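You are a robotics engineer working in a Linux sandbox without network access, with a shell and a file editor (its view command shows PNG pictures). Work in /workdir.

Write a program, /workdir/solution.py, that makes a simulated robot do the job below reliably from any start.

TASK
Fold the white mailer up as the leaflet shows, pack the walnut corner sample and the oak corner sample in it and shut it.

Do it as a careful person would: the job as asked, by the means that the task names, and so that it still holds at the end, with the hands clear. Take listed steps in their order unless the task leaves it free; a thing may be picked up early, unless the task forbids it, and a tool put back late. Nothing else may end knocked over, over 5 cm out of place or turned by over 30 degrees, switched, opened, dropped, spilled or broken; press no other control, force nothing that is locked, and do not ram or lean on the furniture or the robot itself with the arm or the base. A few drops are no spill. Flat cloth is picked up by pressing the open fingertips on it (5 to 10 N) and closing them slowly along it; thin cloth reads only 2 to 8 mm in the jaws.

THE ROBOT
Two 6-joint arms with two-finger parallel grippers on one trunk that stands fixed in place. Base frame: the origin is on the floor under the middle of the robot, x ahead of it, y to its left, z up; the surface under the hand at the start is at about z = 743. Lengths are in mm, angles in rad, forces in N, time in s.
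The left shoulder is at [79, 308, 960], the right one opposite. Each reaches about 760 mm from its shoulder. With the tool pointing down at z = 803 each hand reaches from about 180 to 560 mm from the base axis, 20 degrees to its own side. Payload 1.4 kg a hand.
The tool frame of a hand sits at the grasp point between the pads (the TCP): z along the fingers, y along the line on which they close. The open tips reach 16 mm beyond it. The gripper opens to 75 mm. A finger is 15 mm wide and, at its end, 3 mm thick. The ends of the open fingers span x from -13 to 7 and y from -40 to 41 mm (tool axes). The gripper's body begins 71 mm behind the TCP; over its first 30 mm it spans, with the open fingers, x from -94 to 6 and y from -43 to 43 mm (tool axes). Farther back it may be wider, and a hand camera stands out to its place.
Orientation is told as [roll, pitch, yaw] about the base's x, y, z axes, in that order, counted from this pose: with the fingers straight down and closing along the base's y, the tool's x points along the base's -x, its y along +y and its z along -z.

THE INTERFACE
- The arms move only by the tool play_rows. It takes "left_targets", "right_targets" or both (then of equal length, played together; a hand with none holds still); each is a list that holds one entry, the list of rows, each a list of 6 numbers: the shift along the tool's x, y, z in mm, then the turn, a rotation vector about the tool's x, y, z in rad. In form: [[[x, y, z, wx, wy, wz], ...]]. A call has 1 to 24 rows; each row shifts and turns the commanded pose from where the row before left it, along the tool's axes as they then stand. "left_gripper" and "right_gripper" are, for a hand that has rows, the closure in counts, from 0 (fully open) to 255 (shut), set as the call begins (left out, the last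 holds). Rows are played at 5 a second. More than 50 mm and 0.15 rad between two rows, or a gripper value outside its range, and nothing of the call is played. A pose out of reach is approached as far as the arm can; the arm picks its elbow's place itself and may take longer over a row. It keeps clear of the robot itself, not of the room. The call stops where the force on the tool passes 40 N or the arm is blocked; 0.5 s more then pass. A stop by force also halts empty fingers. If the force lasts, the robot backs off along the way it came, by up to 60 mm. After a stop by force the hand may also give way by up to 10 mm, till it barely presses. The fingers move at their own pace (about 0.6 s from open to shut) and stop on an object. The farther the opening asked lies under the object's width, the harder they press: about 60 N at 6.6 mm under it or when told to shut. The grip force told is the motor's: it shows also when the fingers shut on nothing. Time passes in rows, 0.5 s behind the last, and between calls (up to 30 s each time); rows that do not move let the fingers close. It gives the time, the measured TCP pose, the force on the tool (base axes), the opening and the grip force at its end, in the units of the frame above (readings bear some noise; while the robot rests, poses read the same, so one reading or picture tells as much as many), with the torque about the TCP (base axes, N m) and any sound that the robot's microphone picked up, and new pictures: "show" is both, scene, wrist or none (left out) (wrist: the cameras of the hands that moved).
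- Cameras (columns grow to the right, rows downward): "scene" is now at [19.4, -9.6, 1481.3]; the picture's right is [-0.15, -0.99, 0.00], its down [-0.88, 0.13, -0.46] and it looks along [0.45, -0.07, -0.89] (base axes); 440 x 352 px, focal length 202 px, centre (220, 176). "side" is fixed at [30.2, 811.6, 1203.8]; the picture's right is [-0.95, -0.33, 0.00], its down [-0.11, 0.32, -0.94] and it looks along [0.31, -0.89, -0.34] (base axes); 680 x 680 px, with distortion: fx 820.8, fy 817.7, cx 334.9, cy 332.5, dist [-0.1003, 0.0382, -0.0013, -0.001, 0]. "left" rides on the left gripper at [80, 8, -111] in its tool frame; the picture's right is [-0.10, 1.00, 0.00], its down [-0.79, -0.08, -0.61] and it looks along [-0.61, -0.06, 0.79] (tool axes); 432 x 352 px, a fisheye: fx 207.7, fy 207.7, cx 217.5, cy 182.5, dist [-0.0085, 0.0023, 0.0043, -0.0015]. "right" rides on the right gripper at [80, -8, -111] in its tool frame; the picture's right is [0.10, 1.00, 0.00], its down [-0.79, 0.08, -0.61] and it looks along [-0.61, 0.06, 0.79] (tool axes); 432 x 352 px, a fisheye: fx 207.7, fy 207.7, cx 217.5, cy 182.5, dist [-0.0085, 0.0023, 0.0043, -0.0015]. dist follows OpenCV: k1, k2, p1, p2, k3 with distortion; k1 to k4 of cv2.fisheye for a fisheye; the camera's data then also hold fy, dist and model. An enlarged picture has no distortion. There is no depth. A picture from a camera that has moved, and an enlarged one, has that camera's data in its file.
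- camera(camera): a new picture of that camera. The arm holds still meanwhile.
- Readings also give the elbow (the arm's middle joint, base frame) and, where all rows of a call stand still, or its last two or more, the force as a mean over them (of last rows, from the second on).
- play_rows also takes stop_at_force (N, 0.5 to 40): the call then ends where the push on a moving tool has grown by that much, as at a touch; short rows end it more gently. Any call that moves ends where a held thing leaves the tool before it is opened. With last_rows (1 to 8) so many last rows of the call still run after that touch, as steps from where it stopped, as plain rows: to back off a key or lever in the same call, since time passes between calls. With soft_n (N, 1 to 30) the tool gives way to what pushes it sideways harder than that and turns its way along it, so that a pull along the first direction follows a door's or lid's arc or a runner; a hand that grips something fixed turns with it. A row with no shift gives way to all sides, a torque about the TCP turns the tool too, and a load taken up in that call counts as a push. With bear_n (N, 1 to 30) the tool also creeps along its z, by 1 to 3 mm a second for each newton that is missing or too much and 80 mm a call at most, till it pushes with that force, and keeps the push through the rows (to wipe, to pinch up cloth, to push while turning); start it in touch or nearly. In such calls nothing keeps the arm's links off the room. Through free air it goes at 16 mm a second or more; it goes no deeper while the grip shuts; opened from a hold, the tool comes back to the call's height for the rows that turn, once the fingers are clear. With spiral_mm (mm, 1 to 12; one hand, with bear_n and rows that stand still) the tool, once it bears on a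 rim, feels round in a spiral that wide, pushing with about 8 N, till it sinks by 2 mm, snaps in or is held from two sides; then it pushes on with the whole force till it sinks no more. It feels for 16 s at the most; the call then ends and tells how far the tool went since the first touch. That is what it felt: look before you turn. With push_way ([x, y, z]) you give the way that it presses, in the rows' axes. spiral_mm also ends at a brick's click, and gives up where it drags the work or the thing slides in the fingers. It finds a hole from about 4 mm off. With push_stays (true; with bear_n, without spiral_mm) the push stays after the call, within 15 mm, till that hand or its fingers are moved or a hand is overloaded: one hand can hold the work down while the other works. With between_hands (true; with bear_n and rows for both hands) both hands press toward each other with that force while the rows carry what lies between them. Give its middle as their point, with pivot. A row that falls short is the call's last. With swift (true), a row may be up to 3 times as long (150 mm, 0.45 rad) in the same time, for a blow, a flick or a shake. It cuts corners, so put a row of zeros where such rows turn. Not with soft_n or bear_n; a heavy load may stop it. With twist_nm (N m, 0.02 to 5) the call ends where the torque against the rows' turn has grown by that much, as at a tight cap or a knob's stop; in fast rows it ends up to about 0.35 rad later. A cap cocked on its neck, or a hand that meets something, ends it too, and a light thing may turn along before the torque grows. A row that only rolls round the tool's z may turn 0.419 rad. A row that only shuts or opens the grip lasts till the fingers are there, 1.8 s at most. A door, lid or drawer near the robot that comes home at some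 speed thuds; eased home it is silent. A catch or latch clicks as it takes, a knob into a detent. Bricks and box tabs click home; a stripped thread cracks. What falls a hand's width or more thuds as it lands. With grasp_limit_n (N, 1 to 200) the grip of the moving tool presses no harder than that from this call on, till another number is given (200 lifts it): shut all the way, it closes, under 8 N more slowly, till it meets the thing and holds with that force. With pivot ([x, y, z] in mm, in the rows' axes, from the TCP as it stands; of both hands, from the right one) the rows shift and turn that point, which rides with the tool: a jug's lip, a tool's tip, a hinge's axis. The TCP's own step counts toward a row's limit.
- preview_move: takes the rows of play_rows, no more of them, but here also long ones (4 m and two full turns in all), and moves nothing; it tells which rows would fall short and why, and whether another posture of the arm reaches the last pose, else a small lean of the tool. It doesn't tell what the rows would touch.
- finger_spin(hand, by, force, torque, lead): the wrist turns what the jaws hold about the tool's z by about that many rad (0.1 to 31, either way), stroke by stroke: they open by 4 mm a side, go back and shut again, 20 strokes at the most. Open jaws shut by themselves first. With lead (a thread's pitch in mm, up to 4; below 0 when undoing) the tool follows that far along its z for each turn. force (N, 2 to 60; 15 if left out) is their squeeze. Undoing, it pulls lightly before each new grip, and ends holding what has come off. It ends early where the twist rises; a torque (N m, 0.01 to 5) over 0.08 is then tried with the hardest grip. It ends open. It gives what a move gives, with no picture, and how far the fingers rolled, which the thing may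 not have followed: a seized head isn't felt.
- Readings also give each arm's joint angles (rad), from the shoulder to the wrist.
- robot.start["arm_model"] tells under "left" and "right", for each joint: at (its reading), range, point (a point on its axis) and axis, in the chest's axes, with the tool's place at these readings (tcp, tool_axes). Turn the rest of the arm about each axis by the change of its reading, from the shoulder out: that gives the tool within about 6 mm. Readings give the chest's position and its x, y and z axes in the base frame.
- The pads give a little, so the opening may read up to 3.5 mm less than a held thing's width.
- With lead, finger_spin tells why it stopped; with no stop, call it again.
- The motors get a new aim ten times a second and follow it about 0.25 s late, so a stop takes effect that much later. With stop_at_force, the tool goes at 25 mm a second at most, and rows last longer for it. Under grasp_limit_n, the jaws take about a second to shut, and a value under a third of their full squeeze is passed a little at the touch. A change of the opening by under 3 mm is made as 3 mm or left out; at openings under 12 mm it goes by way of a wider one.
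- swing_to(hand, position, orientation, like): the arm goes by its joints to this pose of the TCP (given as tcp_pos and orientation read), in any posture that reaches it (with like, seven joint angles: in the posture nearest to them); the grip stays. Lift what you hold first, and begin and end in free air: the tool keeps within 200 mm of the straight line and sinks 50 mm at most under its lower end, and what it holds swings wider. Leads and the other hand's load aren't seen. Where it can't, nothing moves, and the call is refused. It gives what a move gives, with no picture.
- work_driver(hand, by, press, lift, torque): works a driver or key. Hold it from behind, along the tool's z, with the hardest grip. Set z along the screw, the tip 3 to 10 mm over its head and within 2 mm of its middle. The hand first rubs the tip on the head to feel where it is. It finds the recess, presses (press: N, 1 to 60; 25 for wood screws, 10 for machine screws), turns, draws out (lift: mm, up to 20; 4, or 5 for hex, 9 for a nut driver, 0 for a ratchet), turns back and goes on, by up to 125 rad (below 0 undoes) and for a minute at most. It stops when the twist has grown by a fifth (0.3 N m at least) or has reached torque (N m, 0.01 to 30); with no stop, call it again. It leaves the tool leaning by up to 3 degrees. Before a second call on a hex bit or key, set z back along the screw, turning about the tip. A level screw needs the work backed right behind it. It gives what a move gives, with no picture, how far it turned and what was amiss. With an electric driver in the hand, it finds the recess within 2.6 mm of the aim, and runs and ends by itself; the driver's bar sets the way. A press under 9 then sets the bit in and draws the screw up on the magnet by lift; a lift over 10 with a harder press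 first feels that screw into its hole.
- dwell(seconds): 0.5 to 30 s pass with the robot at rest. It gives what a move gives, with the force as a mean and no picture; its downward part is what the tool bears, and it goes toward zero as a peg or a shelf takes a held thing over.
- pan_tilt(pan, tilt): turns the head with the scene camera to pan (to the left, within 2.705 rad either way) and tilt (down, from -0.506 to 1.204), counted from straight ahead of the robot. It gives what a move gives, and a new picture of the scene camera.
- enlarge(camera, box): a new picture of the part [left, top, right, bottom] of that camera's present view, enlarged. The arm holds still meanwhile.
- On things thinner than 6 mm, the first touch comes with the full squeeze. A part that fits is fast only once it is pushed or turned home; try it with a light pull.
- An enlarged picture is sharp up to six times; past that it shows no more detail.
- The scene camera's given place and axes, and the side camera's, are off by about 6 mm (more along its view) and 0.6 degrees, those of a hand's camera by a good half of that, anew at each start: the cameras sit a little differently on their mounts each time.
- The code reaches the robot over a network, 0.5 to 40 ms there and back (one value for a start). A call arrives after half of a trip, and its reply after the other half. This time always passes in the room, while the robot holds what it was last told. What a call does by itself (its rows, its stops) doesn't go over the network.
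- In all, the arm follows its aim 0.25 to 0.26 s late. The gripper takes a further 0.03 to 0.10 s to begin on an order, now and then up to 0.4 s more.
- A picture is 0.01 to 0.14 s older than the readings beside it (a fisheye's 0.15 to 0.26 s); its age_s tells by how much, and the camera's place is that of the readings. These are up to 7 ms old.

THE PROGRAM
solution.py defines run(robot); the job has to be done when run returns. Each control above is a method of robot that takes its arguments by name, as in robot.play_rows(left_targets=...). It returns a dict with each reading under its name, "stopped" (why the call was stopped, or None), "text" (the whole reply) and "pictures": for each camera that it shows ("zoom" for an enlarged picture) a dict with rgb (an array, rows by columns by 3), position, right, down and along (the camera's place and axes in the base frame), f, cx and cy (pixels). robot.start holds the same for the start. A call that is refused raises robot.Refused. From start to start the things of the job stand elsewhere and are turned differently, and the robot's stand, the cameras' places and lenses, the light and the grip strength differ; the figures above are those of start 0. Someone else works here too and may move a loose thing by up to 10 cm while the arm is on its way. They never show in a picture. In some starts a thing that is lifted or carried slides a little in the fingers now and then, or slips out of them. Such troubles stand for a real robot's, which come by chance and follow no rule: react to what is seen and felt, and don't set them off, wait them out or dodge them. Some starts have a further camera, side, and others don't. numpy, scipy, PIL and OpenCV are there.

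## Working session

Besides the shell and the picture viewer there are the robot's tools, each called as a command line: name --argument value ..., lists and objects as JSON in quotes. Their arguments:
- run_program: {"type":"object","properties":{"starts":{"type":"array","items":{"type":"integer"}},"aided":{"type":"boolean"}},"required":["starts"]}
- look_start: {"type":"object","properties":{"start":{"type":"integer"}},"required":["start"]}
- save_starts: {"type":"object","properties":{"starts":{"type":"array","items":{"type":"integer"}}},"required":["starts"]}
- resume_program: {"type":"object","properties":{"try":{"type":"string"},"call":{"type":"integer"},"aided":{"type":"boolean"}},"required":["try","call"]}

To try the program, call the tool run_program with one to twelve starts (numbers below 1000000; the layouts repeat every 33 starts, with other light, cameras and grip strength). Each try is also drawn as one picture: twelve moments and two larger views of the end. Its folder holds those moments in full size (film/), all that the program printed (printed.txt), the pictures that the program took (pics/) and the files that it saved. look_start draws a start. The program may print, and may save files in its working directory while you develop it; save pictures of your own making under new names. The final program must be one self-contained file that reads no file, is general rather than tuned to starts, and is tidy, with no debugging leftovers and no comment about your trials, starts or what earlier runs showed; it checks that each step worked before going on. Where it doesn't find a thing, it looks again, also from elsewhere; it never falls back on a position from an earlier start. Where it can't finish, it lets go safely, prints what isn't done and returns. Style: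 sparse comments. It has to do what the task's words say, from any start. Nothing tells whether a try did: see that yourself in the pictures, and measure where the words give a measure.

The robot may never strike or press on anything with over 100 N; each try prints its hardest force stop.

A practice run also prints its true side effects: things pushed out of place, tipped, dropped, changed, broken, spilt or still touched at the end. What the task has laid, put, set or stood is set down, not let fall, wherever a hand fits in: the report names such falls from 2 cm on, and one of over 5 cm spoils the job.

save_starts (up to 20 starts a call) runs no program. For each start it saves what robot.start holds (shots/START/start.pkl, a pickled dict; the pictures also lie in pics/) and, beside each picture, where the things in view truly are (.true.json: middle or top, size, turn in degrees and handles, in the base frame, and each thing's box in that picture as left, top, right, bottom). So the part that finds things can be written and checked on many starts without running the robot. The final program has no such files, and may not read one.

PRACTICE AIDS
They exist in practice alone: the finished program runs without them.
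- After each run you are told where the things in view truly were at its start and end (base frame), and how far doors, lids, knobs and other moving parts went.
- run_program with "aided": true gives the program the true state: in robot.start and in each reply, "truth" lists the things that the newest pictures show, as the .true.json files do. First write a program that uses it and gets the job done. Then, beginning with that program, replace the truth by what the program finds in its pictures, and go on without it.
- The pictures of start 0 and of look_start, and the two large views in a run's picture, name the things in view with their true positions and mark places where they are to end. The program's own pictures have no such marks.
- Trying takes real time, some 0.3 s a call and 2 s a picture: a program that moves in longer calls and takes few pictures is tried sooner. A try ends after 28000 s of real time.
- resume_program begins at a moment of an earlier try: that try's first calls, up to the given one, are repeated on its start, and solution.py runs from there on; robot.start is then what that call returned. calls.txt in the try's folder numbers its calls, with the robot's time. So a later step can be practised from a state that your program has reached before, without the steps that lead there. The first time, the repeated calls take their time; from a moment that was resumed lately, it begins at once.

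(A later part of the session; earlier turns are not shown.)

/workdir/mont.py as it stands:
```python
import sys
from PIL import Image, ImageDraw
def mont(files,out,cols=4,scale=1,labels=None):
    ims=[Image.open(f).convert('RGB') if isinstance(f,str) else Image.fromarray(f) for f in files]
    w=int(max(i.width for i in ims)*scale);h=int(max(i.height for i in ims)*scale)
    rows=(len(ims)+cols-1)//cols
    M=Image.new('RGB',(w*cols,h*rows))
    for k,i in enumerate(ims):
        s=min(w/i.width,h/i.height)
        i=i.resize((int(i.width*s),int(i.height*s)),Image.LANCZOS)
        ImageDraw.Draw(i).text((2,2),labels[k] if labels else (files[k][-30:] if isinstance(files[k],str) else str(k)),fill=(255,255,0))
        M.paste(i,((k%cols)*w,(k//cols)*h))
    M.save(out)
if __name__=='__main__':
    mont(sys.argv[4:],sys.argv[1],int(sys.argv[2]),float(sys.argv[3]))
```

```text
truly, parts that move: white mailer right wall top turns from 90 (shut) to 0 (open) degrees: -0 at the start, -0 to 99.3 on the way, 92.5 at the end; white mailer right outer wall turns from 90 (shut) to 0 (open) degrees: 0 at the start, -0.1 to 90.4 on the way, 89.6 at the end; white mailer right inner wall turns from 90 (shut) to 0 (open) degrees: -0 at the start, -0 to 107.7 on the way, 86.9 at the end; white mailer right front ear turns from 90 (shut) to 0 (open) degrees: -0 at the start, -7.6 to 154.7 on the way, 89.6 at the end; white mailer right back ear turns from 90 (shut) to 0 (open) degrees: 0 at the start, -9.2 to 165.2 on the way, 89.6 at the end; white mailer front wall turns from 90 (shut) to 0 (open) degrees: 0 at the start, 0 to 138.5 on the way, 89.2 at the end; white mailer back wall turns from 90 (shut) to 0 (open) degrees: 0 at the start, -0.1 to 91.2 on the way, 90.6 at the end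; white mailer right lid wing turns from 90 (shut) to 0 (open) degrees: 0 at the start, 0 to 172 on the way, 92.3 at the end
The mailer is folded up and shut, with both samples in it.

start 522: the program ran to its end; ended at 1292 s after 752 calls; force stops 0; side effects: none; picture: runs/205_start522/film.png
truly, at the start (base frame, mm): white mailer middle [356.0, -41.0, 758.0], turned -90.0 degrees; walnut corner sample middle [670.0, 195.0, 767.0], turned -69.0 degrees; white mailer inside top [360.0, -41.0, 760.0], turned -90.0 degrees; oak corner sample middle [292.0, -321.0, 767.0], turned 17.0 degrees; white mailer right front ear middle [260.0, -176.0, 758.0], turned to -0.0 degrees (shut 90.0, open 0.0); white mailer right outer wall middle [356.0, -181.0, 758.0], turned to 0.0 degrees (shut 90.0, open 0.0); white mailer right wall top middle [357.0, -216.0, 758.0], turned to -0.0 degrees (shut 90.0, open 0.0); white mailer right inner wall middle [357.0, -250.0, 758.0], turned to -0.0 degrees (shut 90.0, open 0.0); packing work board middle [408.0, -158.0, 752.0], turned -101.0 degrees; white mailer front wall middle [258.0, -41.0, 758.0], turned to 0.0 degrees (shut 90.0, open 0.0); white mailer right back ear middle [453.0, -175.0, 758.0], turned to 0.0 degrees (shut 90.0, open 0.0); white mailer back wall middle [454.0, -40.0, 758.0], turned to -0.0 degrees (shut 90.0, open 0.0); white mailer left inner wall middle [355.0, 168.0, 758.0], turned to -0.0 degrees (shut 90.0, open 0.0); white mailer right lid wing middle [552.0, -160.0, 758.0], turned to 0.0 degrees (shut 90.0, open 0.0); shirt mount middle [485.0, 628.0, 756.0], turned -103.0 degrees; white mailer left front ear middle [258.0, 94.0, 758.0], turned to -0.0 degrees (shut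 90.0, open 0.0)
truly, at the end (base frame, mm): white mailer middle [374.0, -91.0, 758.0], turned -99.0 degrees; walnut corner sample middle [376.0, -69.0, 770.0], turned -99.0 degrees; white mailer inside top [378.0, -92.0, 760.0], turned -99.0 degrees; oak corner sample middle [375.0, -113.0, 770.0], turned 82.0 degrees; mailer leaflet middle [519.0, -501.0, 889.0], turned -101.0 degrees; white mailer right wall top middle [357.0, -195.0, 821.0], turned to 92.7 degrees (shut 90.0, open 0.0); white mailer right front ear middle [320.0, -189.0, 789.0], turned to 89.6 degrees (shut 90.0, open 0.0); white mailer right outer wall middle [356.0, -198.0, 790.0], turned to 89.6 degrees (shut 90.0, open 0.0); white mailer right inner wall middle [358.0, -191.0, 790.0], turned to 86.6 degrees (shut 90.0, open 0.0); white mailer right lid wing middle [359.0, -187.0, 795.0], turned to 90.5 degrees (shut 90.0, open 0.0); white mailer right back ear middle [393.0, -201.0, 788.0], turned to 89.6 degrees (shut 90.0, open 0.0); shirt mount middle [485.0, 628.0, 756.0], turned -103.0 degrees; packing work board middle [409.0, -158.0, 752.0], turned -101.0 degrees; white mailer lid middle [375.0, -91.0, 819.0], turned to 91.5 degrees (shut 90.0, open 0.0); white mailer front wall middle [307.0, -81.0, 789.0], turned to 89.2 degrees (shut 90.0, open 0.0); white mailer tuck flap middle [311.0, -81.0, 788.0], turned to 88.1 degrees (shut 90.0, open 0.0)
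truly, parts that move: white mailer right front ear turns from 90 (shut) to 0 (open) degrees: -0 at the start, -6.7 to 156.4 on the way, 89.6 at the end; white mailer right outer wall turns from 90 (shut) to 0 (open) degrees: 0 at the start, -0.1 to 90.5 on the way, 89.6 at the end; white mailer right wall top turns from 90 (shut) to 0 (open) degrees: -0 at the start, -0.5 to 99.6 on the way, 92.7 at the end; white mailer right inner wall turns from 90 (shut) to 0 (open) degrees: -0 at the start, -0 to 114.3 on the way, 86.6 at the end; white mailer front wall turns from 90 (shut) to 0 (open) degrees: 0 at the start, 0 to 138.1 on the way, 89.2 at the end; white mailer right back ear turns from 90 (shut) to 0 (open) degrees: 0 at the start, -6.8 to 165.7 on the way, 89.6 at the end; white mailer back wall turns from 90 (shut) to 0 (open) degrees: -0 at the start, -0 to 91.2 on the way, 90.6 at the end; white mailer left inner wall turns from 90 (shut) to 0 (open) degrees: -0 at the start, -0 to 115.1 on the way, 87.2 at the end
The mailer is folded up and shut, with both samples in it.

start 523: the program ran to its end; ended at 1175 s after 702 calls; force stops 0; side effects: none; picture: runs/205_start523/film.png
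truly, at the start (base frame, mm): white mailer middle [327.0, -42.0, 749.0], turned -83.0 degrees; walnut corner sample middle [525.0, 245.0, 758.0], turned -42.0 degrees; white mailer inside top [331.0, -42.0, 751.0], turned -83.0 degrees; oak corner sample middle [388.0, -351.0, 758.0], turned -149.0 degrees; white mailer right outer wall middle [345.0, -181.0, 749.0], turned to 0.0 degrees (shut 90.0, open 0.0); white mailer right front ear middle [248.0, -188.0, 749.0], turned to -0.0 degrees (shut 90.0, open 0.0); white mailer right wall top middle [349.0, -216.0, 749.0], turned to -0.0 degrees (shut 90.0, open 0.0); white mailer right inner wall middle [354.0, -250.0, 749.0], turned to -0.0 degrees (shut 90.0, open 0.0); white mailer left front ear middle [214.0, 79.0, 749.0], turned to -0.0 degrees (shut 90.0, open 0.0); white mailer front wall middle [230.0, -55.0, 749.0], turned to 0.0 degrees (shut 90.0, open 0.0); white mailer left outer wall middle [310.0, 97.0, 749.0], turned to 0.0 degrees (shut 90.0, open 0.0); white mailer left wall top middle [305.0, 131.0, 749.0], turned to -0.0 degrees (shut 90.0, open 0.0); white mailer right back ear middle [440.0, -164.0, 749.0], turned to 0.0 degrees (shut 90.0, open 0.0); white mailer left inner wall middle [301.0, 165.0, 749.0], turned to -0.0 degrees (shut 90.0, open 0.0); packing work board middle [454.0, -127.0, 743.0], turned -83.0 degrees; white mailer back wall middle [425.0, -30.0, 749.0], turned to 0.0 degrees (shut 90.0, open 0.0)
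truly, at the end (base frame, mm): white mailer middle [394.0, -8.0, 749.0], turned -93.0 degrees; walnut corner sample middle [394.0, -26.0, 761.0], turned -3.0 degrees; white mailer inside top [398.0, -9.0, 751.0], turned -93.0 degrees; oak corner sample middle [401.0, 13.0, 761.0], turned 176.0 degrees; shirt mount middle [255.0, 669.0, 747.0], turned -84.0 degrees; white mailer left wall top middle [400.0, 97.0, 812.0], turned to 92.6 degrees (shut 90.0, open 0.0); white mailer left front ear middle [363.0, 99.0, 780.0], turned to 89.6 degrees (shut 90.0, open 0.0); white mailer left outer wall middle [400.0, 100.0, 781.0], turned to 89.6 degrees (shut 90.0, open 0.0); white mailer left inner wall middle [399.0, 93.0, 781.0], turned to 86.8 degrees (shut 90.0, open 0.0); white mailer left lid wing middle [399.0, 88.0, 786.0], turned to 90.1 degrees (shut 90.0, open 0.0); white mailer left back ear middle [436.0, 95.0, 779.0], turned to 89.6 degrees (shut 90.0, open 0.0); white mailer right wall top middle [389.0, -113.0, 812.0], turned to 92.3 degrees (shut 90.0, open 0.0); white mailer right front ear middle [352.0, -111.0, 780.0], turned to 89.6 degrees (shut 90.0, open 0.0); white mailer right outer wall middle [388.0, -117.0, 781.0], turned to 89.6 degrees (shut 90.0, open 0.0); white mailer right inner wall middle [389.0, -110.0, 781.0], turned to 87.1 degrees (shut 90.0, open 0.0)
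truly, parts that move: white mailer right outer wall turns from 90 (shut) to 0 (open) degrees: 0 at the start, -0.1 to 90.4 on the way, 89.6 at the end; white mailer right front ear turns from 90 (shut) to 0 (open) degrees: -0 at the start, -7.2 to 154.9 on the way, 89.6 at the end; white mailer right wall top turns from 90 (shut) to 0 (open) degrees: -0 at the start, -0 to 99 on the way, 92.3 at the end; white mailer right inner wall turns from 90 (shut) to 0 (open) degrees: -0 at the start, -0.1 to 110.9 on the way, 87.1 at the end; white mailer left front ear turns from 90 (shut) to 0 (open) degrees: -0 at the start, -7.2 to 112.6 on the way, 89.6 at the end; white mailer front wall turns from 90 (shut) to 0 (open) degrees: 0 at the start, 0 to 138.3 on the way, 89.2 at the end; white mailer left outer wall turns from 90 (shut) to 0 (open) degrees: 0 at the start, -0.1 to 90.5 on the way, 89.6 at the end; white mailer left wall top turns from 90 (shut) to 0 (open) degrees: -0 at the start, -0.4 to 98.3 on the way, 92.6 at the end
The mailer is folded up and shut, with both samples in it.

start 524: the program ran to its end; ended at 1233 s after 728 calls; force stops 0; side effects: none; picture: runs/205_start524/film.png
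truly, at the start (base frame, mm): white mailer middle [360.0, -127.0, 743.0], turned -95.0 degrees; walnut corner sample middle [583.0, 202.0, 752.0], turned -33.0 degrees; white mailer inside top [364.0, -127.0, 745.0], turned -95.0 degrees; oak corner sample middle [458.0, -401.0, 752.0], turned 82.0 degrees; shirt mount middle [401.0, 548.0, 741.0], turned -95.0 degrees; white mailer right inner wall middle [341.0, -335.0, 743.0], turned to -0.0 degrees (shut 90.0, open 0.0); white mailer right wall top middle [344.0, -301.0, 743.0], turned to -0.0 degrees (shut 90.0, open 0.0); white mailer right front ear middle [251.0, -252.0, 743.0], turned to -0.0 degrees (shut 90.0, open 0.0); white mailer right outer wall middle [347.0, -266.0, 743.0], turned to 0.0 degrees (shut 90.0, open 0.0); white mailer left inner wall middle [379.0, 81.0, 743.0], turned to -0.0 degrees (shut 90.0, open 0.0); white mailer right back ear middle [444.0, -270.0, 743.0], turned to 0.0 degrees (shut 90.0, open 0.0); white mailer left wall top middle [376.0, 47.0, 743.0], turned to -0.0 degrees (shut 90.0, open 0.0); mailer leaflet middle [606.0, -556.0, 875.0], turned -95.0 degrees; white mailer left front ear middle [276.0, 16.0, 743.0], turned to -0.0 degrees (shut 90.0, open 0.0); white mailer left outer wall middle [373.0, 13.0, 743.0], turned to 0.0 degrees (shut 90.0, open 0.0); packing work board middle [465.0, -237.0, 737.0], turned -95.0 degrees
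truly, at the end (base frame, mm): white mailer middle [390.0, -46.0, 743.0], turned -91.0 degrees; walnut corner sample middle [392.0, -68.0, 755.0], turned 0.0 degrees; white mailer inside top [394.0, -46.0, 745.0], turned -91.0 degrees; oak corner sample middle [395.0, -25.0, 755.0], turned 179.0 degrees; shirt mount middle [401.0, 548.0, 741.0], turned -95.0 degrees; white mailer left wall top middle [391.0, 59.0, 806.0], turned to 92.5 degrees (shut 90.0, open 0.0); white mailer left front ear middle [354.0, 59.0, 774.0], turned to 89.6 degrees (shut 90.0, open 0.0); mailer leaflet middle [606.0, -556.0, 875.0], turned -95.0 degrees; white mailer left outer wall middle [391.0, 62.0, 775.0], turned to 89.6 degrees (shut 90.0, open 0.0); white mailer left inner wall middle [391.0, 55.0, 775.0], turned to 86.9 degrees (shut 90.0, open 0.0); white mailer left lid wing middle [391.0, 51.0, 781.0], turned to 89.7 degrees (shut 90.0, open 0.0); white mailer left back ear middle [427.0, 58.0, 773.0], turned to 89.6 degrees (shut 90.0, open 0.0); packing work board middle [465.0, -237.0, 737.0], turned -95.0 degrees; white mailer right wall top middle [388.0, -151.0, 806.0], turned to 92.6 degrees (shut 90.0, open 0.0); white mailer right front ear middle [351.0, -151.0, 774.0], turned to 89.6 degrees (shut 90.0, open 0.0); white mailer right outer wall middle [388.0, -155.0, 775.0], turned to 89.6 degrees (shut 90.0, open 0.0)
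truly, parts that move: white mailer right inner wall turns from 90 (shut) to 0 (open) degrees: -0 at the start, -0 to 111.6 on the way, 86.7 at the end; white mailer right wall top turns from 90 (shut) to 0 (open) degrees: -0 at the start, -0 to 99.4 on the way, 92.6 at the end; white mailer right front ear turns from 90 (shut) to 0 (open) degrees: -0 at the start, -6.8 to 164 on the way, 89.6 at the end; white mailer right outer wall turns from 90 (shut) to 0 (open) degrees: 0 at the start, -0.1 to 90.4 on the way, 89.6 at the end; white mailer left inner wall turns from 90 (shut) to 0 (open) degrees: -0 at the start, -0 to 109.7 on the way, 86.9 at the end; white mailer right back ear turns from 90 (shut) to 0 (open) degrees: 0 at the start, -6.8 to 160.7 on the way, 89.6 at the end; white mailer left wall top turns from 90 (shut) to 0 (open) degrees: -0 at the start, -0.5 to 98.3 on the way, 92.5 at the end; white mailer left front ear turns from 90 (shut) to 0 (open) degrees: -0 at the start, -6.8 to 113.8 on the way, 89.6 at the end
The mailer is folded up and shut, with both samples in it.

start 525: the program ran to its end; ended at 1227 s after 727 calls; force stops 0; side effects: none; picture: runs/205_start525/film.png
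truly, at the start (base frame, mm): white mailer middle [335.0, -175.0, 759.0], turned -105.0 degrees; walnut corner sample middle [568.0, 38.0, 767.0], turned 59.0 degrees; white mailer inside top [339.0, -176.0, 760.0], turned -105.0 degrees; oak corner sample middle [375.0, -467.0, 767.0], turned 170.0 degrees; shirt mount middle [465.0, 453.0, 756.0], turned -104.0 degrees; white mailer right inner wall middle [282.0, -377.0, 759.0], turned to -0.0 degrees (shut 90.0, open 0.0); white mailer right wall top middle [290.0, -344.0, 759.0], turned to -0.0 degrees (shut 90.0, open 0.0); white mailer right front ear middle [207.0, -280.0, 759.0], turned to -0.0 degrees (shut 90.0, open 0.0); white mailer right outer wall middle [299.0, -310.0, 759.0], turned to 0.0 degrees (shut 90.0, open 0.0); mailer leaflet middle [505.0, -639.0, 890.0], turned -105.0 degrees; white mailer right back ear middle [394.0, -330.0, 759.0], turned to 0.0 degrees (shut 90.0, open 0.0); white mailer left inner wall middle [389.0, 27.0, 759.0], turned to -0.0 degrees (shut 90.0, open 0.0); white mailer left wall top middle [380.0, -6.0, 759.0], turned to -0.0 degrees (shut 90.0, open 0.0); packing work board middle [421.0, -301.0, 753.0], turned -105.0 degrees; white mailer left front ear middle [276.0, -20.0, 759.0], turned to -0.0 degrees (shut 90.0, open 0.0); white mailer left outer wall middle [371.0, -39.0, 759.0], turned to 0.0 degrees (shut 90.0, open 0.0)
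truly, at the end (base frame, mm): white mailer middle [378.0, -1.0, 759.0], turned -90.0 degrees; walnut corner sample middle [380.0, -24.0, 770.0], turned 2.0 degrees; white mailer inside top [382.0, -1.0, 760.0], turned -90.0 degrees; oak corner sample middle [391.0, 19.0, 770.0], turned -179.0 degrees; mailer leaflet middle [505.0, -639.0, 890.0], turned -105.0 degrees; shirt mount middle [465.0, 453.0, 756.0], turned -104.0 degrees; white mailer left wall top middle [378.0, 104.0, 822.0], turned to 91.7 degrees (shut 90.0, open 0.0); white mailer left front ear middle [341.0, 104.0, 790.0], turned to 89.6 degrees (shut 90.0, open 0.0); white mailer left outer wall middle [378.0, 107.0, 791.0], turned to 89.6 degrees (shut 90.0, open 0.0); white mailer left inner wall middle [378.0, 100.0, 791.0], turned to 87.7 degrees (shut 90.0, open 0.0); white mailer left lid wing middle [378.0, 95.0, 796.0], turned to 92.2 degrees (shut 90.0, open 0.0); white mailer left back ear middle [414.0, 104.0, 789.0], turned to 89.6 degrees (shut 90.0, open 0.0); packing work board middle [421.0, -301.0, 753.0], turned -105.0 degrees; white mailer front wall middle [311.0, -1.0, 790.0], turned to 89.2 degrees (shut 90.0, open 0.0); white mailer tuck flap middle [314.0, -1.0, 789.0], turned to 88.1 degrees (shut 90.0, open 0.0); white mailer lid middle [379.0, -1.0, 820.0], turned to 91.5 degrees (shut 90.0, open 0.0)
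truly, parts that move: white mailer right inner wall turns from 90 (shut) to 0 (open) degrees: -0 at the start, -0.1 to 109.1 on the way, 87.4 at the end; white mailer right wall top turns from 90 (shut) to 0 (open) degrees: -0 at the start, -0.2 to 98.4 on the way, 92 at the end; white mailer right front ear turns from 90 (shut) to 0 (open) degrees: -0 at the start, -5.9 to 148.2 on the way, 89.6 at the end; white mailer right outer wall turns from 90 (shut) to 0 (open) degrees: 0 at the start, -0.1 to 90.5 on the way, 89.6 at the end; white mailer right back ear turns from 90 (shut) to 0 (open) degrees: 0 at the start, -10.1 to 169.5 on the way, 89.6 at the end; white mailer left inner wall turns from 90 (shut) to 0 (open) degrees: -0 at the start, -0.2 to 114.6 on the way, 87.7 at the end; white mailer left wall top turns from 90 (shut) to 0 (open) degrees: -0 at the start, -0 to 98.1 on the way, 91.7 at the end; white mailer left front ear turns from 90 (shut) to 0 (open) degrees: -0 at the start, -5.9 to 112.5 on the way, 89.6 at the end
The mailer is folded up and shut, with both samples in it.

start 526: the program ran to its end; ended at 1187 s after 708 calls; force stops 1, the hardest at 40 N; side effects: none; picture: runs/205_start526/film.png
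truly, at the start (base frame, mm): white mailer middle [419.0, 62.0, 744.0], turned -79.0 degrees; walnut corner sample middle [711.0, 356.0, 753.0], turned 17.0 degrees; white mailer inside top [423.0, 63.0, 746.0], turned -79.0 degrees; oak corner sample middle [447.0, -348.0, 753.0], turned -137.0 degrees; white mailer right front ear middle [349.0, -88.0, 744.0], turned to -0.0 degrees (shut 90.0, open 0.0); white mailer right outer wall middle [445.0, -75.0, 744.0], turned to 0.0 degrees (shut 90.0, open 0.0); white mailer right wall top middle [452.0, -110.0, 744.0], turned to -0.0 degrees (shut 90.0, open 0.0); white mailer right inner wall middle [458.0, -143.0, 744.0], turned to -0.0 degrees (shut 90.0, open 0.0); white mailer front wall middle [323.0, 44.0, 744.0], turned to 0.0 degrees (shut 90.0, open 0.0); packing work board middle [500.0, -46.0, 738.0], turned -93.0 degrees; shirt mount middle [362.0, 738.0, 742.0], turned -90.0 degrees; white mailer right back ear middle [539.0, -52.0, 744.0], turned to 0.0 degrees (shut 90.0, open 0.0); white mailer back wall middle [516.0, 81.0, 744.0], turned to -0.0 degrees (shut 90.0, open 0.0); white mailer left inner wall middle [380.0, 268.0, 744.0], turned to -0.0 degrees (shut 90.0, open 0.0); white mailer left front ear middle [299.0, 177.0, 744.0], turned to -0.0 degrees (shut 90.0, open 0.0); white mailer left wall top middle [387.0, 234.0, 744.0], turned to -0.0 degrees (shut 90.0, open 0.0)
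truly, at the end (base frame, mm): white mailer middle [424.0, 13.0, 744.0], turned -89.0 degrees; walnut corner sample middle [422.0, 31.0, 756.0], turned -179.0 degrees; white mailer inside top [428.0, 13.0, 746.0], turned -89.0 degrees; oak corner sample middle [426.0, -10.0, 756.0], turned 2.0 degrees; shirt mount middle [362.0, 738.0, 742.0], turned -90.0 degrees; white mailer right wall top middle [427.0, -92.0, 807.0], turned to 92.6 degrees (shut 90.0, open 0.0); white mailer right front ear middle [390.0, -93.0, 775.0], turned to 89.6 degrees (shut 90.0, open 0.0); white mailer right outer wall middle [427.0, -95.0, 776.0], turned to 89.6 degrees (shut 90.0, open 0.0); white mailer right inner wall middle [427.0, -88.0, 776.0], turned to 86.7 degrees (shut 90.0, open 0.0); white mailer right lid wing middle [427.0, -84.0, 781.0], turned to 90.3 degrees (shut 90.0, open 0.0); mailer leaflet middle [652.0, -360.0, 875.0], turned -93.0 degrees; white mailer right back ear middle [463.0, -91.0, 774.0], turned to 89.6 degrees (shut 90.0, open 0.0); white mailer left wall top middle [421.0, 118.0, 807.0], turned to 92.5 degrees (shut 90.0, open 0.0); white mailer left front ear middle [384.0, 117.0, 775.0], turned to 89.6 degrees (shut 90.0, open 0.0)
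truly, parts that move: white mailer right front ear turns from 90 (shut) to 0 (open) degrees: -0 at the start, -7.8 to 163.9 on the way, 89.6 at the end; white mailer right outer wall turns from 90 (shut) to 0 (open) degrees: 0 at the start, -0.1 to 90.5 on the way, 89.6 at the end; white mailer right wall top turns from 90 (shut) to 0 (open) degrees: -0 at the start, -0 to 99.7 on the way, 92.6 at the end; white mailer right inner wall turns from 90 (shut) to 0 (open) degrees: -0 at the start, -0.2 to 113.2 on the way, 86.7 at the end; white mailer front wall turns from 90 (shut) to 0 (open) degrees: 0 at the start, 0 to 138.6 on the way, 89.2 at the end; white mailer right back ear turns from 90 (shut) to 0 (open) degrees: 0 at the start, -6.9 to 160.8 on the way, 89.6 at the end; white mailer back wall turns from 90 (shut) to 0 (open) degrees: -0 at the start, -0 to 91.2 on the way, 90.6 at the end; white mailer left inner wall turns from 90 (shut) to 0 (open) degrees: -0 at the start, -0 to 112.2 on the way, 86.8 at the end
The mailer is folded up and shut, with both samples in it.

start 527: the program ran to its end; ended at 1244 s after 736 calls; force stops 0; side effects: none; picture: runs/205_start527/film.png
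truly, at the start (base frame, mm): white mailer middle [311.0, -15.0, 753.0], turned -90.0 degrees; walnut corner sample middle [554.0, 204.0, 761.0], turned 0.0 degrees; white mailer inside top [315.0, -15.0, 754.0], turned -90.0 degrees; oak corner sample middle [440.0, -424.0, 761.0], turned -88.0 degrees; white mailer right inner wall middle [312.0, -224.0, 753.0], turned to -0.0 degrees (shut 90.0, open 0.0); white mailer right wall top middle [312.0, -190.0, 753.0], turned to -0.0 degrees (shut 90.0, open 0.0); white mailer right outer wall middle [311.0, -155.0, 753.0], turned to 0.0 degrees (shut 90.0, open 0.0); white mailer right back ear middle [408.0, -149.0, 753.0], turned to 0.0 degrees (shut 90.0, open 0.0); packing work board middle [426.0, -115.0, 747.0], turned -90.0 degrees; white mailer right front ear middle [215.0, -150.0, 753.0], turned to -0.0 degrees (shut 90.0, open 0.0); white mailer right lid wing middle [507.0, -135.0, 753.0], turned to 0.0 degrees (shut 90.0, open 0.0); mailer leaflet middle [596.0, -419.0, 884.0], turned -90.0 degrees; white mailer left inner wall middle [311.0, 194.0, 753.0], turned to -0.0 degrees (shut 90.0, open 0.0); white mailer back wall middle [409.0, -15.0, 753.0], turned to 0.0 degrees (shut 90.0, open 0.0); shirt mount middle [335.0, 673.0, 750.0], turned -89.0 degrees; white mailer left wall top middle [311.0, 160.0, 753.0], turned to -0.0 degrees (shut 90.0, open 0.0)
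truly, at the end (base frame, mm): white mailer middle [384.0, -17.0, 753.0], turned -97.0 degrees; walnut corner sample middle [384.0, -38.0, 764.0], turned 84.0 degrees; white mailer inside top [388.0, -18.0, 754.0], turned -97.0 degrees; oak corner sample middle [392.0, 1.0, 764.0], turned -97.0 degrees; shirt mount middle [335.0, 673.0, 750.0], turned -89.0 degrees; mailer leaflet middle [596.0, -419.0, 884.0], turned -90.0 degrees; white mailer right wall top middle [370.0, -121.0, 816.0], turned to 92.4 degrees (shut 90.0, open 0.0); white mailer right front ear middle [334.0, -117.0, 783.0], turned to 89.6 degrees (shut 90.0, open 0.0); white mailer right outer wall middle [370.0, -125.0, 784.0], turned to 89.6 degrees (shut 90.0, open 0.0); white mailer left wall top middle [397.0, 87.0, 816.0], turned to 92.6 degrees (shut 90.0, open 0.0); white mailer left front ear middle [360.0, 92.0, 783.0], turned to 89.6 degrees (shut 90.0, open 0.0); white mailer right inner wall middle [371.0, -118.0, 784.0], turned to 87.0 degrees (shut 90.0, open 0.0); white mailer right lid wing middle [372.0, -113.0, 790.0], turned to 91.6 degrees (shut 90.0, open 0.0); white mailer right back ear middle [406.0, -126.0, 783.0], turned to 89.6 degrees (shut 90.0, open 0.0); white mailer left outer wall middle [397.0, 91.0, 784.0], turned to 89.6 degrees (shut 90.0, open 0.0); white mailer left inner wall middle [397.0, 84.0, 784.0], turned to 86.7 degrees (shut 90.0, open 0.0)
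truly, parts that move: white mailer right inner wall turns from 90 (shut) to 0 (open) degrees: -0 at the start, -0 to 113 on the way, 87 at the end; white mailer right wall top turns from 90 (shut) to 0 (open) degrees: -0 at the start, -0 to 98.3 on the way, 92.4 at the end; white mailer right outer wall turns from 90 (shut) to 0 (open) degrees: 0 at the start, -0.1 to 90.5 on the way, 89.6 at the end; white mailer right back ear turns from 90 (shut) to 0 (open) degrees: 0 at the start, -7.3 to 164.5 on the way, 89.6 at the end; white mailer right front ear turns from 90 (shut) to 0 (open) degrees: -0 at the start, -5.9 to 155.2 on the way, 89.6 at the end; white mailer right lid wing turns from 90 (shut) to 0 (open) degrees: 0 at the start, 0 to 172 on the way, 91.6 at the end; white mailer left inner wall turns from 90 (shut) to 0 (open) degrees: -0 at the start, -0 to 118.3 on the way, 86.7 at the end; white mailer back wall turns from 90 (shut) to 0 (open) degrees: 0 at the start, 0 to 91.2 on the way, 90.6 at the end
The mailer is folded up and shut, with both samples in it.

start 528: the program ran to its end; ended at 1339 s after 815 calls; force stops 2, the hardest at 40 N; side effects: none; picture: runs/205_start528/film.png
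truly, at the start (base frame, mm): white mailer middle [316.0, -66.0, 754.0], turned -81.0 degrees; walnut corner sample middle [552.0, 163.0, 762.0], turned -167.0 degrees; white mailer inside top [320.0, -66.0, 755.0], turned -81.0 degrees; oak corner sample middle [503.0, -417.0, 762.0], turned 8.0 degrees; white mailer right outer wall middle [338.0, -205.0, 754.0], turned to 0.0 degrees (shut 90.0, open 0.0); white mailer right front ear middle [241.0, -214.0, 754.0], turned to -0.0 degrees (shut 90.0, open 0.0); shirt mount middle [265.0, 592.0, 751.0], turned -84.0 degrees; white mailer right wall top middle [343.0, -239.0, 754.0], turned to -0.0 degrees (shut 90.0, open 0.0); white mailer front wall middle [220.0, -81.0, 754.0], turned to 0.0 degrees (shut 90.0, open 0.0); white mailer right inner wall middle [348.0, -273.0, 754.0], turned to -0.0 degrees (shut 90.0, open 0.0); white mailer right back ear middle [433.0, -185.0, 754.0], turned to 0.0 degrees (shut 90.0, open 0.0); white mailer back wall middle [413.0, -51.0, 754.0], turned to 0.0 degrees (shut 90.0, open 0.0); packing work board middle [445.0, -148.0, 748.0], turned -81.0 degrees; white mailer left inner wall middle [285.0, 140.0, 754.0], turned to -0.0 degrees (shut 90.0, open 0.0); white mailer left front ear middle [200.0, 52.0, 754.0], turned to -0.0 degrees (shut 90.0, open 0.0); white mailer left outer wall middle [295.0, 72.0, 754.0], turned to 0.0 degrees (shut 90.0, open 0.0)
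truly, at the end (base frame, mm): white mailer middle [403.0, -1.0, 754.0], turned -90.0 degrees; walnut corner sample middle [399.0, 21.0, 765.0], turned -88.0 degrees; white mailer inside top [407.0, -1.0, 755.0], turned -90.0 degrees; oak corner sample middle [409.0, -24.0, 765.0], turned 91.0 degrees; shirt mount middle [265.0, 592.0, 751.0], turned -84.0 degrees; white mailer left wall top middle [402.0, 104.0, 817.0], turned to 92.5 degrees (shut 90.0, open 0.0); white mailer left front ear middle [365.0, 104.0, 785.0], turned to 89.6 degrees (shut 90.0, open 0.0); white mailer left outer wall middle [402.0, 107.0, 786.0], turned to 89.6 degrees (shut 90.0, open 0.0); white mailer left inner wall middle [402.0, 100.0, 786.0], turned to 86.8 degrees (shut 90.0, open 0.0); white mailer left lid wing middle [403.0, 96.0, 791.0], turned to 89.1 degrees (shut 90.0, open 0.0); white mailer left back ear middle [439.0, 104.0, 784.0], turned to 89.6 degrees (shut 90.0, open 0.0); mailer leaflet middle [659.0, -424.0, 885.0], turned -81.0 degrees; white mailer right wall top middle [404.0, -106.0, 817.0], turned to 92.6 degrees (shut 90.0, open 0.0); white mailer front wall middle [336.0, -2.0, 785.0], turned to 89.2 degrees (shut 90.0, open 0.0); white mailer right front ear middle [367.0, -107.0, 785.0], turned to 89.6 degrees (shut 90.0, open 0.0); white mailer tuck flap middle [340.0, -2.0, 784.0], turned to 88.1 degrees (shut 90.0, open 0.0)
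truly, parts that move: white mailer right outer wall turns from 90 (shut) to 0 (open) degrees: 0 at the start, -0.1 to 90.5 on the way, 89.6 at the end; white mailer right front ear turns from 90 (shut) to 0 (open) degrees: -0 at the start, -5.1 to 156.1 on the way, 89.6 at the end; white mailer right wall top turns from 90 (shut) to 0 (open) degrees: -0 at the start, -0 to 99.7 on the way, 92.6 at the end; white mailer front wall turns from 90 (shut) to 0 (open) degrees: 0 at the start, 0 to 137.3 on the way, 89.2 at the end; white mailer right inner wall turns from 90 (shut) to 0 (open) degrees: -0 at the start, -0 to 113.5 on the way, 86.7 at the end; white mailer right back ear turns from 90 (shut) to 0 (open) degrees: 0 at the start, -6.9 to 164.9 on the way, 89.6 at the end; white mailer back wall turns from 90 (shut) to 0 (open) degrees: 0 at the start, -0.1 to 91.5 on the way, 90.6 at the end; white mailer left inner wall turns from 90 (shut) to 0 (open) degrees: -0 at the start, -0 to 114.4 on the way, 86.8 at the end
The mailer is folded up and shut, with both samples in it.

start 529: the program ran to its end; ended at 1327 s after 793 calls; force stops 0; side effects: none; picture: runs/205_start529/film.png
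truly, at the start (base frame, mm): white mailer middle [389.0, 83.0, 752.0], turned -73.0 degrees; walnut corner sample middle [482.0, 456.0, 760.0], turned 146.0 degrees; white mailer inside top [393.0, 84.0, 753.0], turned -73.0 degrees; oak corner sample middle [506.0, -196.0, 760.0], turned 76.0 degrees; shirt mount middle [212.0, 703.0, 749.0], turned -76.0 degrees; white mailer left inner wall middle [329.0, 283.0, 752.0], turned to -0.0 degrees (shut 90.0, open 0.0); white mailer right inner wall middle [449.0, -118.0, 752.0], turned to -0.0 degrees (shut 90.0, open 0.0); white mailer left wall top middle [339.0, 250.0, 752.0], turned to -0.0 degrees (shut 90.0, open 0.0); shirt chart middle [557.0, 841.0, 874.0], turned -76.0 degrees; white mailer right front ear middle [335.0, -74.0, 752.0], turned to -0.0 degrees (shut 90.0, open 0.0); white mailer right wall top middle [439.0, -85.0, 752.0], turned to -0.0 degrees (shut 90.0, open 0.0); white mailer left outer wall middle [349.0, 217.0, 752.0], turned to 0.0 degrees (shut 90.0, open 0.0); white mailer left back ear middle [443.0, 239.0, 752.0], turned to 0.0 degrees (shut 90.0, open 0.0); white mailer right outer wall middle [429.0, -52.0, 752.0], turned to 0.0 degrees (shut 90.0, open 0.0)
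truly, at the end (base frame, mm): white mailer middle [394.0, 107.0, 752.0], turned -79.0 degrees; walnut corner sample middle [398.0, 128.0, 763.0], turned -171.0 degrees; white mailer inside top [398.0, 108.0, 753.0], turned -79.0 degrees; oak corner sample middle [403.0, 86.0, 763.0], turned 10.0 degrees; shirt mount middle [212.0, 703.0, 749.0], turned -76.0 degrees; white mailer left wall top middle [375.0, 210.0, 815.0], turned to 92.0 degrees (shut 90.0, open 0.0); white mailer left outer wall middle [374.0, 213.0, 783.0], turned to 89.6 degrees (shut 90.0, open 0.0); white mailer left inner wall middle [375.0, 206.0, 783.0], turned to 87.3 degrees (shut 90.0, open 0.0); white mailer left lid wing middle [377.0, 202.0, 789.0], turned to 90.5 degrees (shut 90.0, open 0.0); white mailer left back ear middle [410.0, 217.0, 782.0], turned to 89.6 degrees (shut 90.0, open 0.0)
truly, parts that move: white mailer left inner wall turns from 90 (shut) to 0 (open) degrees: -0 at the start, -0 to 111.5 on the way, 87.3 at the end; white mailer right inner wall turns from 90 (shut) to 0 (open) degrees: -0 at the start, -0 to 109.1 on the way, 88 at the end; white mailer left wall top turns from 90 (shut) to 0 (open) degrees: -0 at the start, -0 to 98.5 on the way, 92 at the end; white mailer right front ear turns from 90 (shut) to 0 (open) degrees: -0 at the start, -7.9 to 156.3 on the way, 89.6 at the end; white mailer right wall top turns from 90 (shut) to 0 (open) degrees: -0 at the start, -0 to 99.6 on the way, 91.3 at the end; white mailer left outer wall turns from 90 (shut) to 0 (open) degrees: 0 at the start, -0.1 to 90.5 on the way, 89.6 at the end; white mailer left back ear turns from 90 (shut) to 0 (open) degrees: 0 at the start, -9.9 to 133.9 on the way, 89.6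 at the end; white mailer right outer wall turns from 90 (shut) to 0 (open) degrees: 0 at the start, -0.1 to 90.5 on the way, 89.6 at the end
The mailer is folded up and shut, with both samples in it.

start 542: the program ran to its end; ended at 1278 s after 757 calls; force stops 0; side effects: none; picture: runs/205_start542/film.png
truly, at the start (base frame, mm): white mailer middle [509.0, -100.0, 760.0], turned 137.0 degrees; walnut corner sample middle [743.0, 106.0, 769.0], turned -171.0 degrees; white mailer inside top [507.0, -103.0, 762.0], turned 137.0 degrees; oak corner sample middle [358.0, -462.0, 769.0], turned 102.0 degrees; white mailer tuck flap middle [312.0, -308.0, 760.0], turned to -0.0 degrees (shut 90.0, open 0.0); shirt mount middle [561.0, 552.0, 758.0], turned -103.0 degrees; white mailer left lid wing middle [462.0, -325.0, 760.0], turned to 0.0 degrees (shut 90.0, open 0.0); white mailer lid middle [376.0, -241.0, 760.0], turned to 0.0 degrees (shut 90.0, open 0.0); mailer leaflet middle [588.0, -574.0, 891.0], turned -101.0 degrees; white mailer right inner wall middle [357.0, 44.0, 760.0], turned to -0.0 degrees (shut 90.0, open 0.0); white mailer right lid wing middle [287.0, -159.0, 760.0], turned to 0.0 degrees (shut 90.0, open 0.0); white mailer right front ear middle [478.0, 63.0, 760.0], turned to -0.0 degrees (shut 90.0, open 0.0)
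truly, at the end (base frame, mm): white mailer middle [407.0, -1.0, 760.0], turned -91.0 degrees; walnut corner sample middle [406.0, 21.0, 772.0], turned -91.0 degrees; white mailer inside top [411.0, -1.0, 762.0], turned -91.0 degrees; oak corner sample middle [414.0, -21.0, 772.0], turned 90.0 degrees; white mailer left wall top middle [409.0, 104.0, 823.0], turned to 92.6 degrees (shut 90.0, open 0.0); white mailer left front ear middle [372.0, 105.0, 791.0], turned to 89.6 degrees (shut 90.0, open 0.0); white mailer left outer wall middle [409.0, 107.0, 792.0], turned to 89.6 degrees (shut 90.0, open 0.0); mailer leaflet middle [588.0, -574.0, 891.0], turned -101.0 degrees; white mailer left inner wall middle [409.0, 100.0, 792.0], turned to 86.8 degrees (shut 90.0, open 0.0); white mailer left lid wing middle [409.0, 96.0, 797.0], turned to 89.4 degrees (shut 90.0, open 0.0); white mailer left back ear middle [446.0, 103.0, 790.0], turned to 89.6 degrees (shut 90.0, open 0.0); shirt mount middle [561.0, 552.0, 758.0], turned -103.0 degrees
truly, parts that move: white mailer tuck flap turns from 90 (shut) to 0 (open) degrees: -0 at the start, -0 to 126.2 on the way, 88.1 at the end; white mailer left lid wing turns from 90 (shut) to 0 (open) degrees: 0 at the start, -10.6 to 172 on the way, 89.4 at the end; white mailer lid turns from 90 (shut) to 0 (open) degrees: 0 at the start, -6.2 to 91.5 on the way, 91.5 at the end; white mailer right inner wall turns from 90 (shut) to 0 (open) degrees: -0 at the start, -0.1 to 112.8 on the way, 86.8 at the end; white mailer right lid wing turns from 90 (shut) to 0 (open) degrees: 0 at the start, 0 to 172 on the way, 92.5 at the end; white mailer right front ear turns from 90 (shut) to 0 (open) degrees: -0 at the start, -5.6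 to 158.6 on the way, 89.6 at the end; white mailer right wall top turns from 90 (shut) to 0 (open) degrees: -0 at the start, -0.2 to 98.5 on the way, 92.5 at the end; white mailer right outer wall turns from 90 (shut) to 0 (open) degrees: 0 at the start, -0.1 to 90.5 on the way, 89.6 at the end
The mailer is folded up and shut, with both samples in it.
```

```bash
cd /workdir && cmp solution.py final_205.py && echo same && python3 mont.py m.png 6 0.7 $(for d in runs/205_start*; do ls $d/pics/*_zoom.png | sort -t/ -k4 -n | tail -1; done) && wc -l solution.py && grep -nE "open\(|pickle|truth|imwrite|\.save\(" solution.py | head
```

```text
same
2439 solution.py
912:    def open(self, hand, opening):
963:            self.open(hand, opening)
1095:                    self.open(hand, 75)
1382:        self.open(hand, 75)
1561:        self.open(hand, opening)
1854:        self.open(hand, 38)
2391:        self.open(hand, 40)
```

View /workdir/m.png

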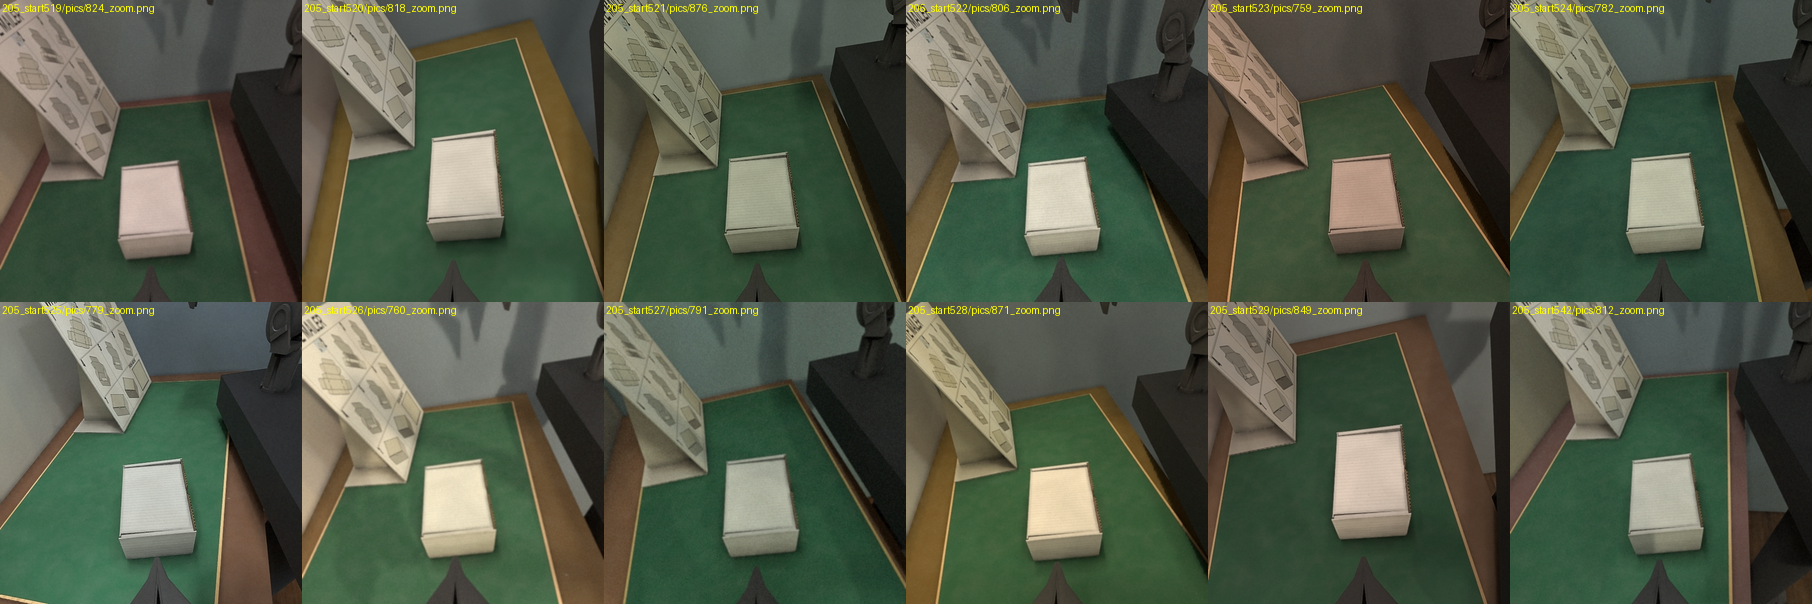

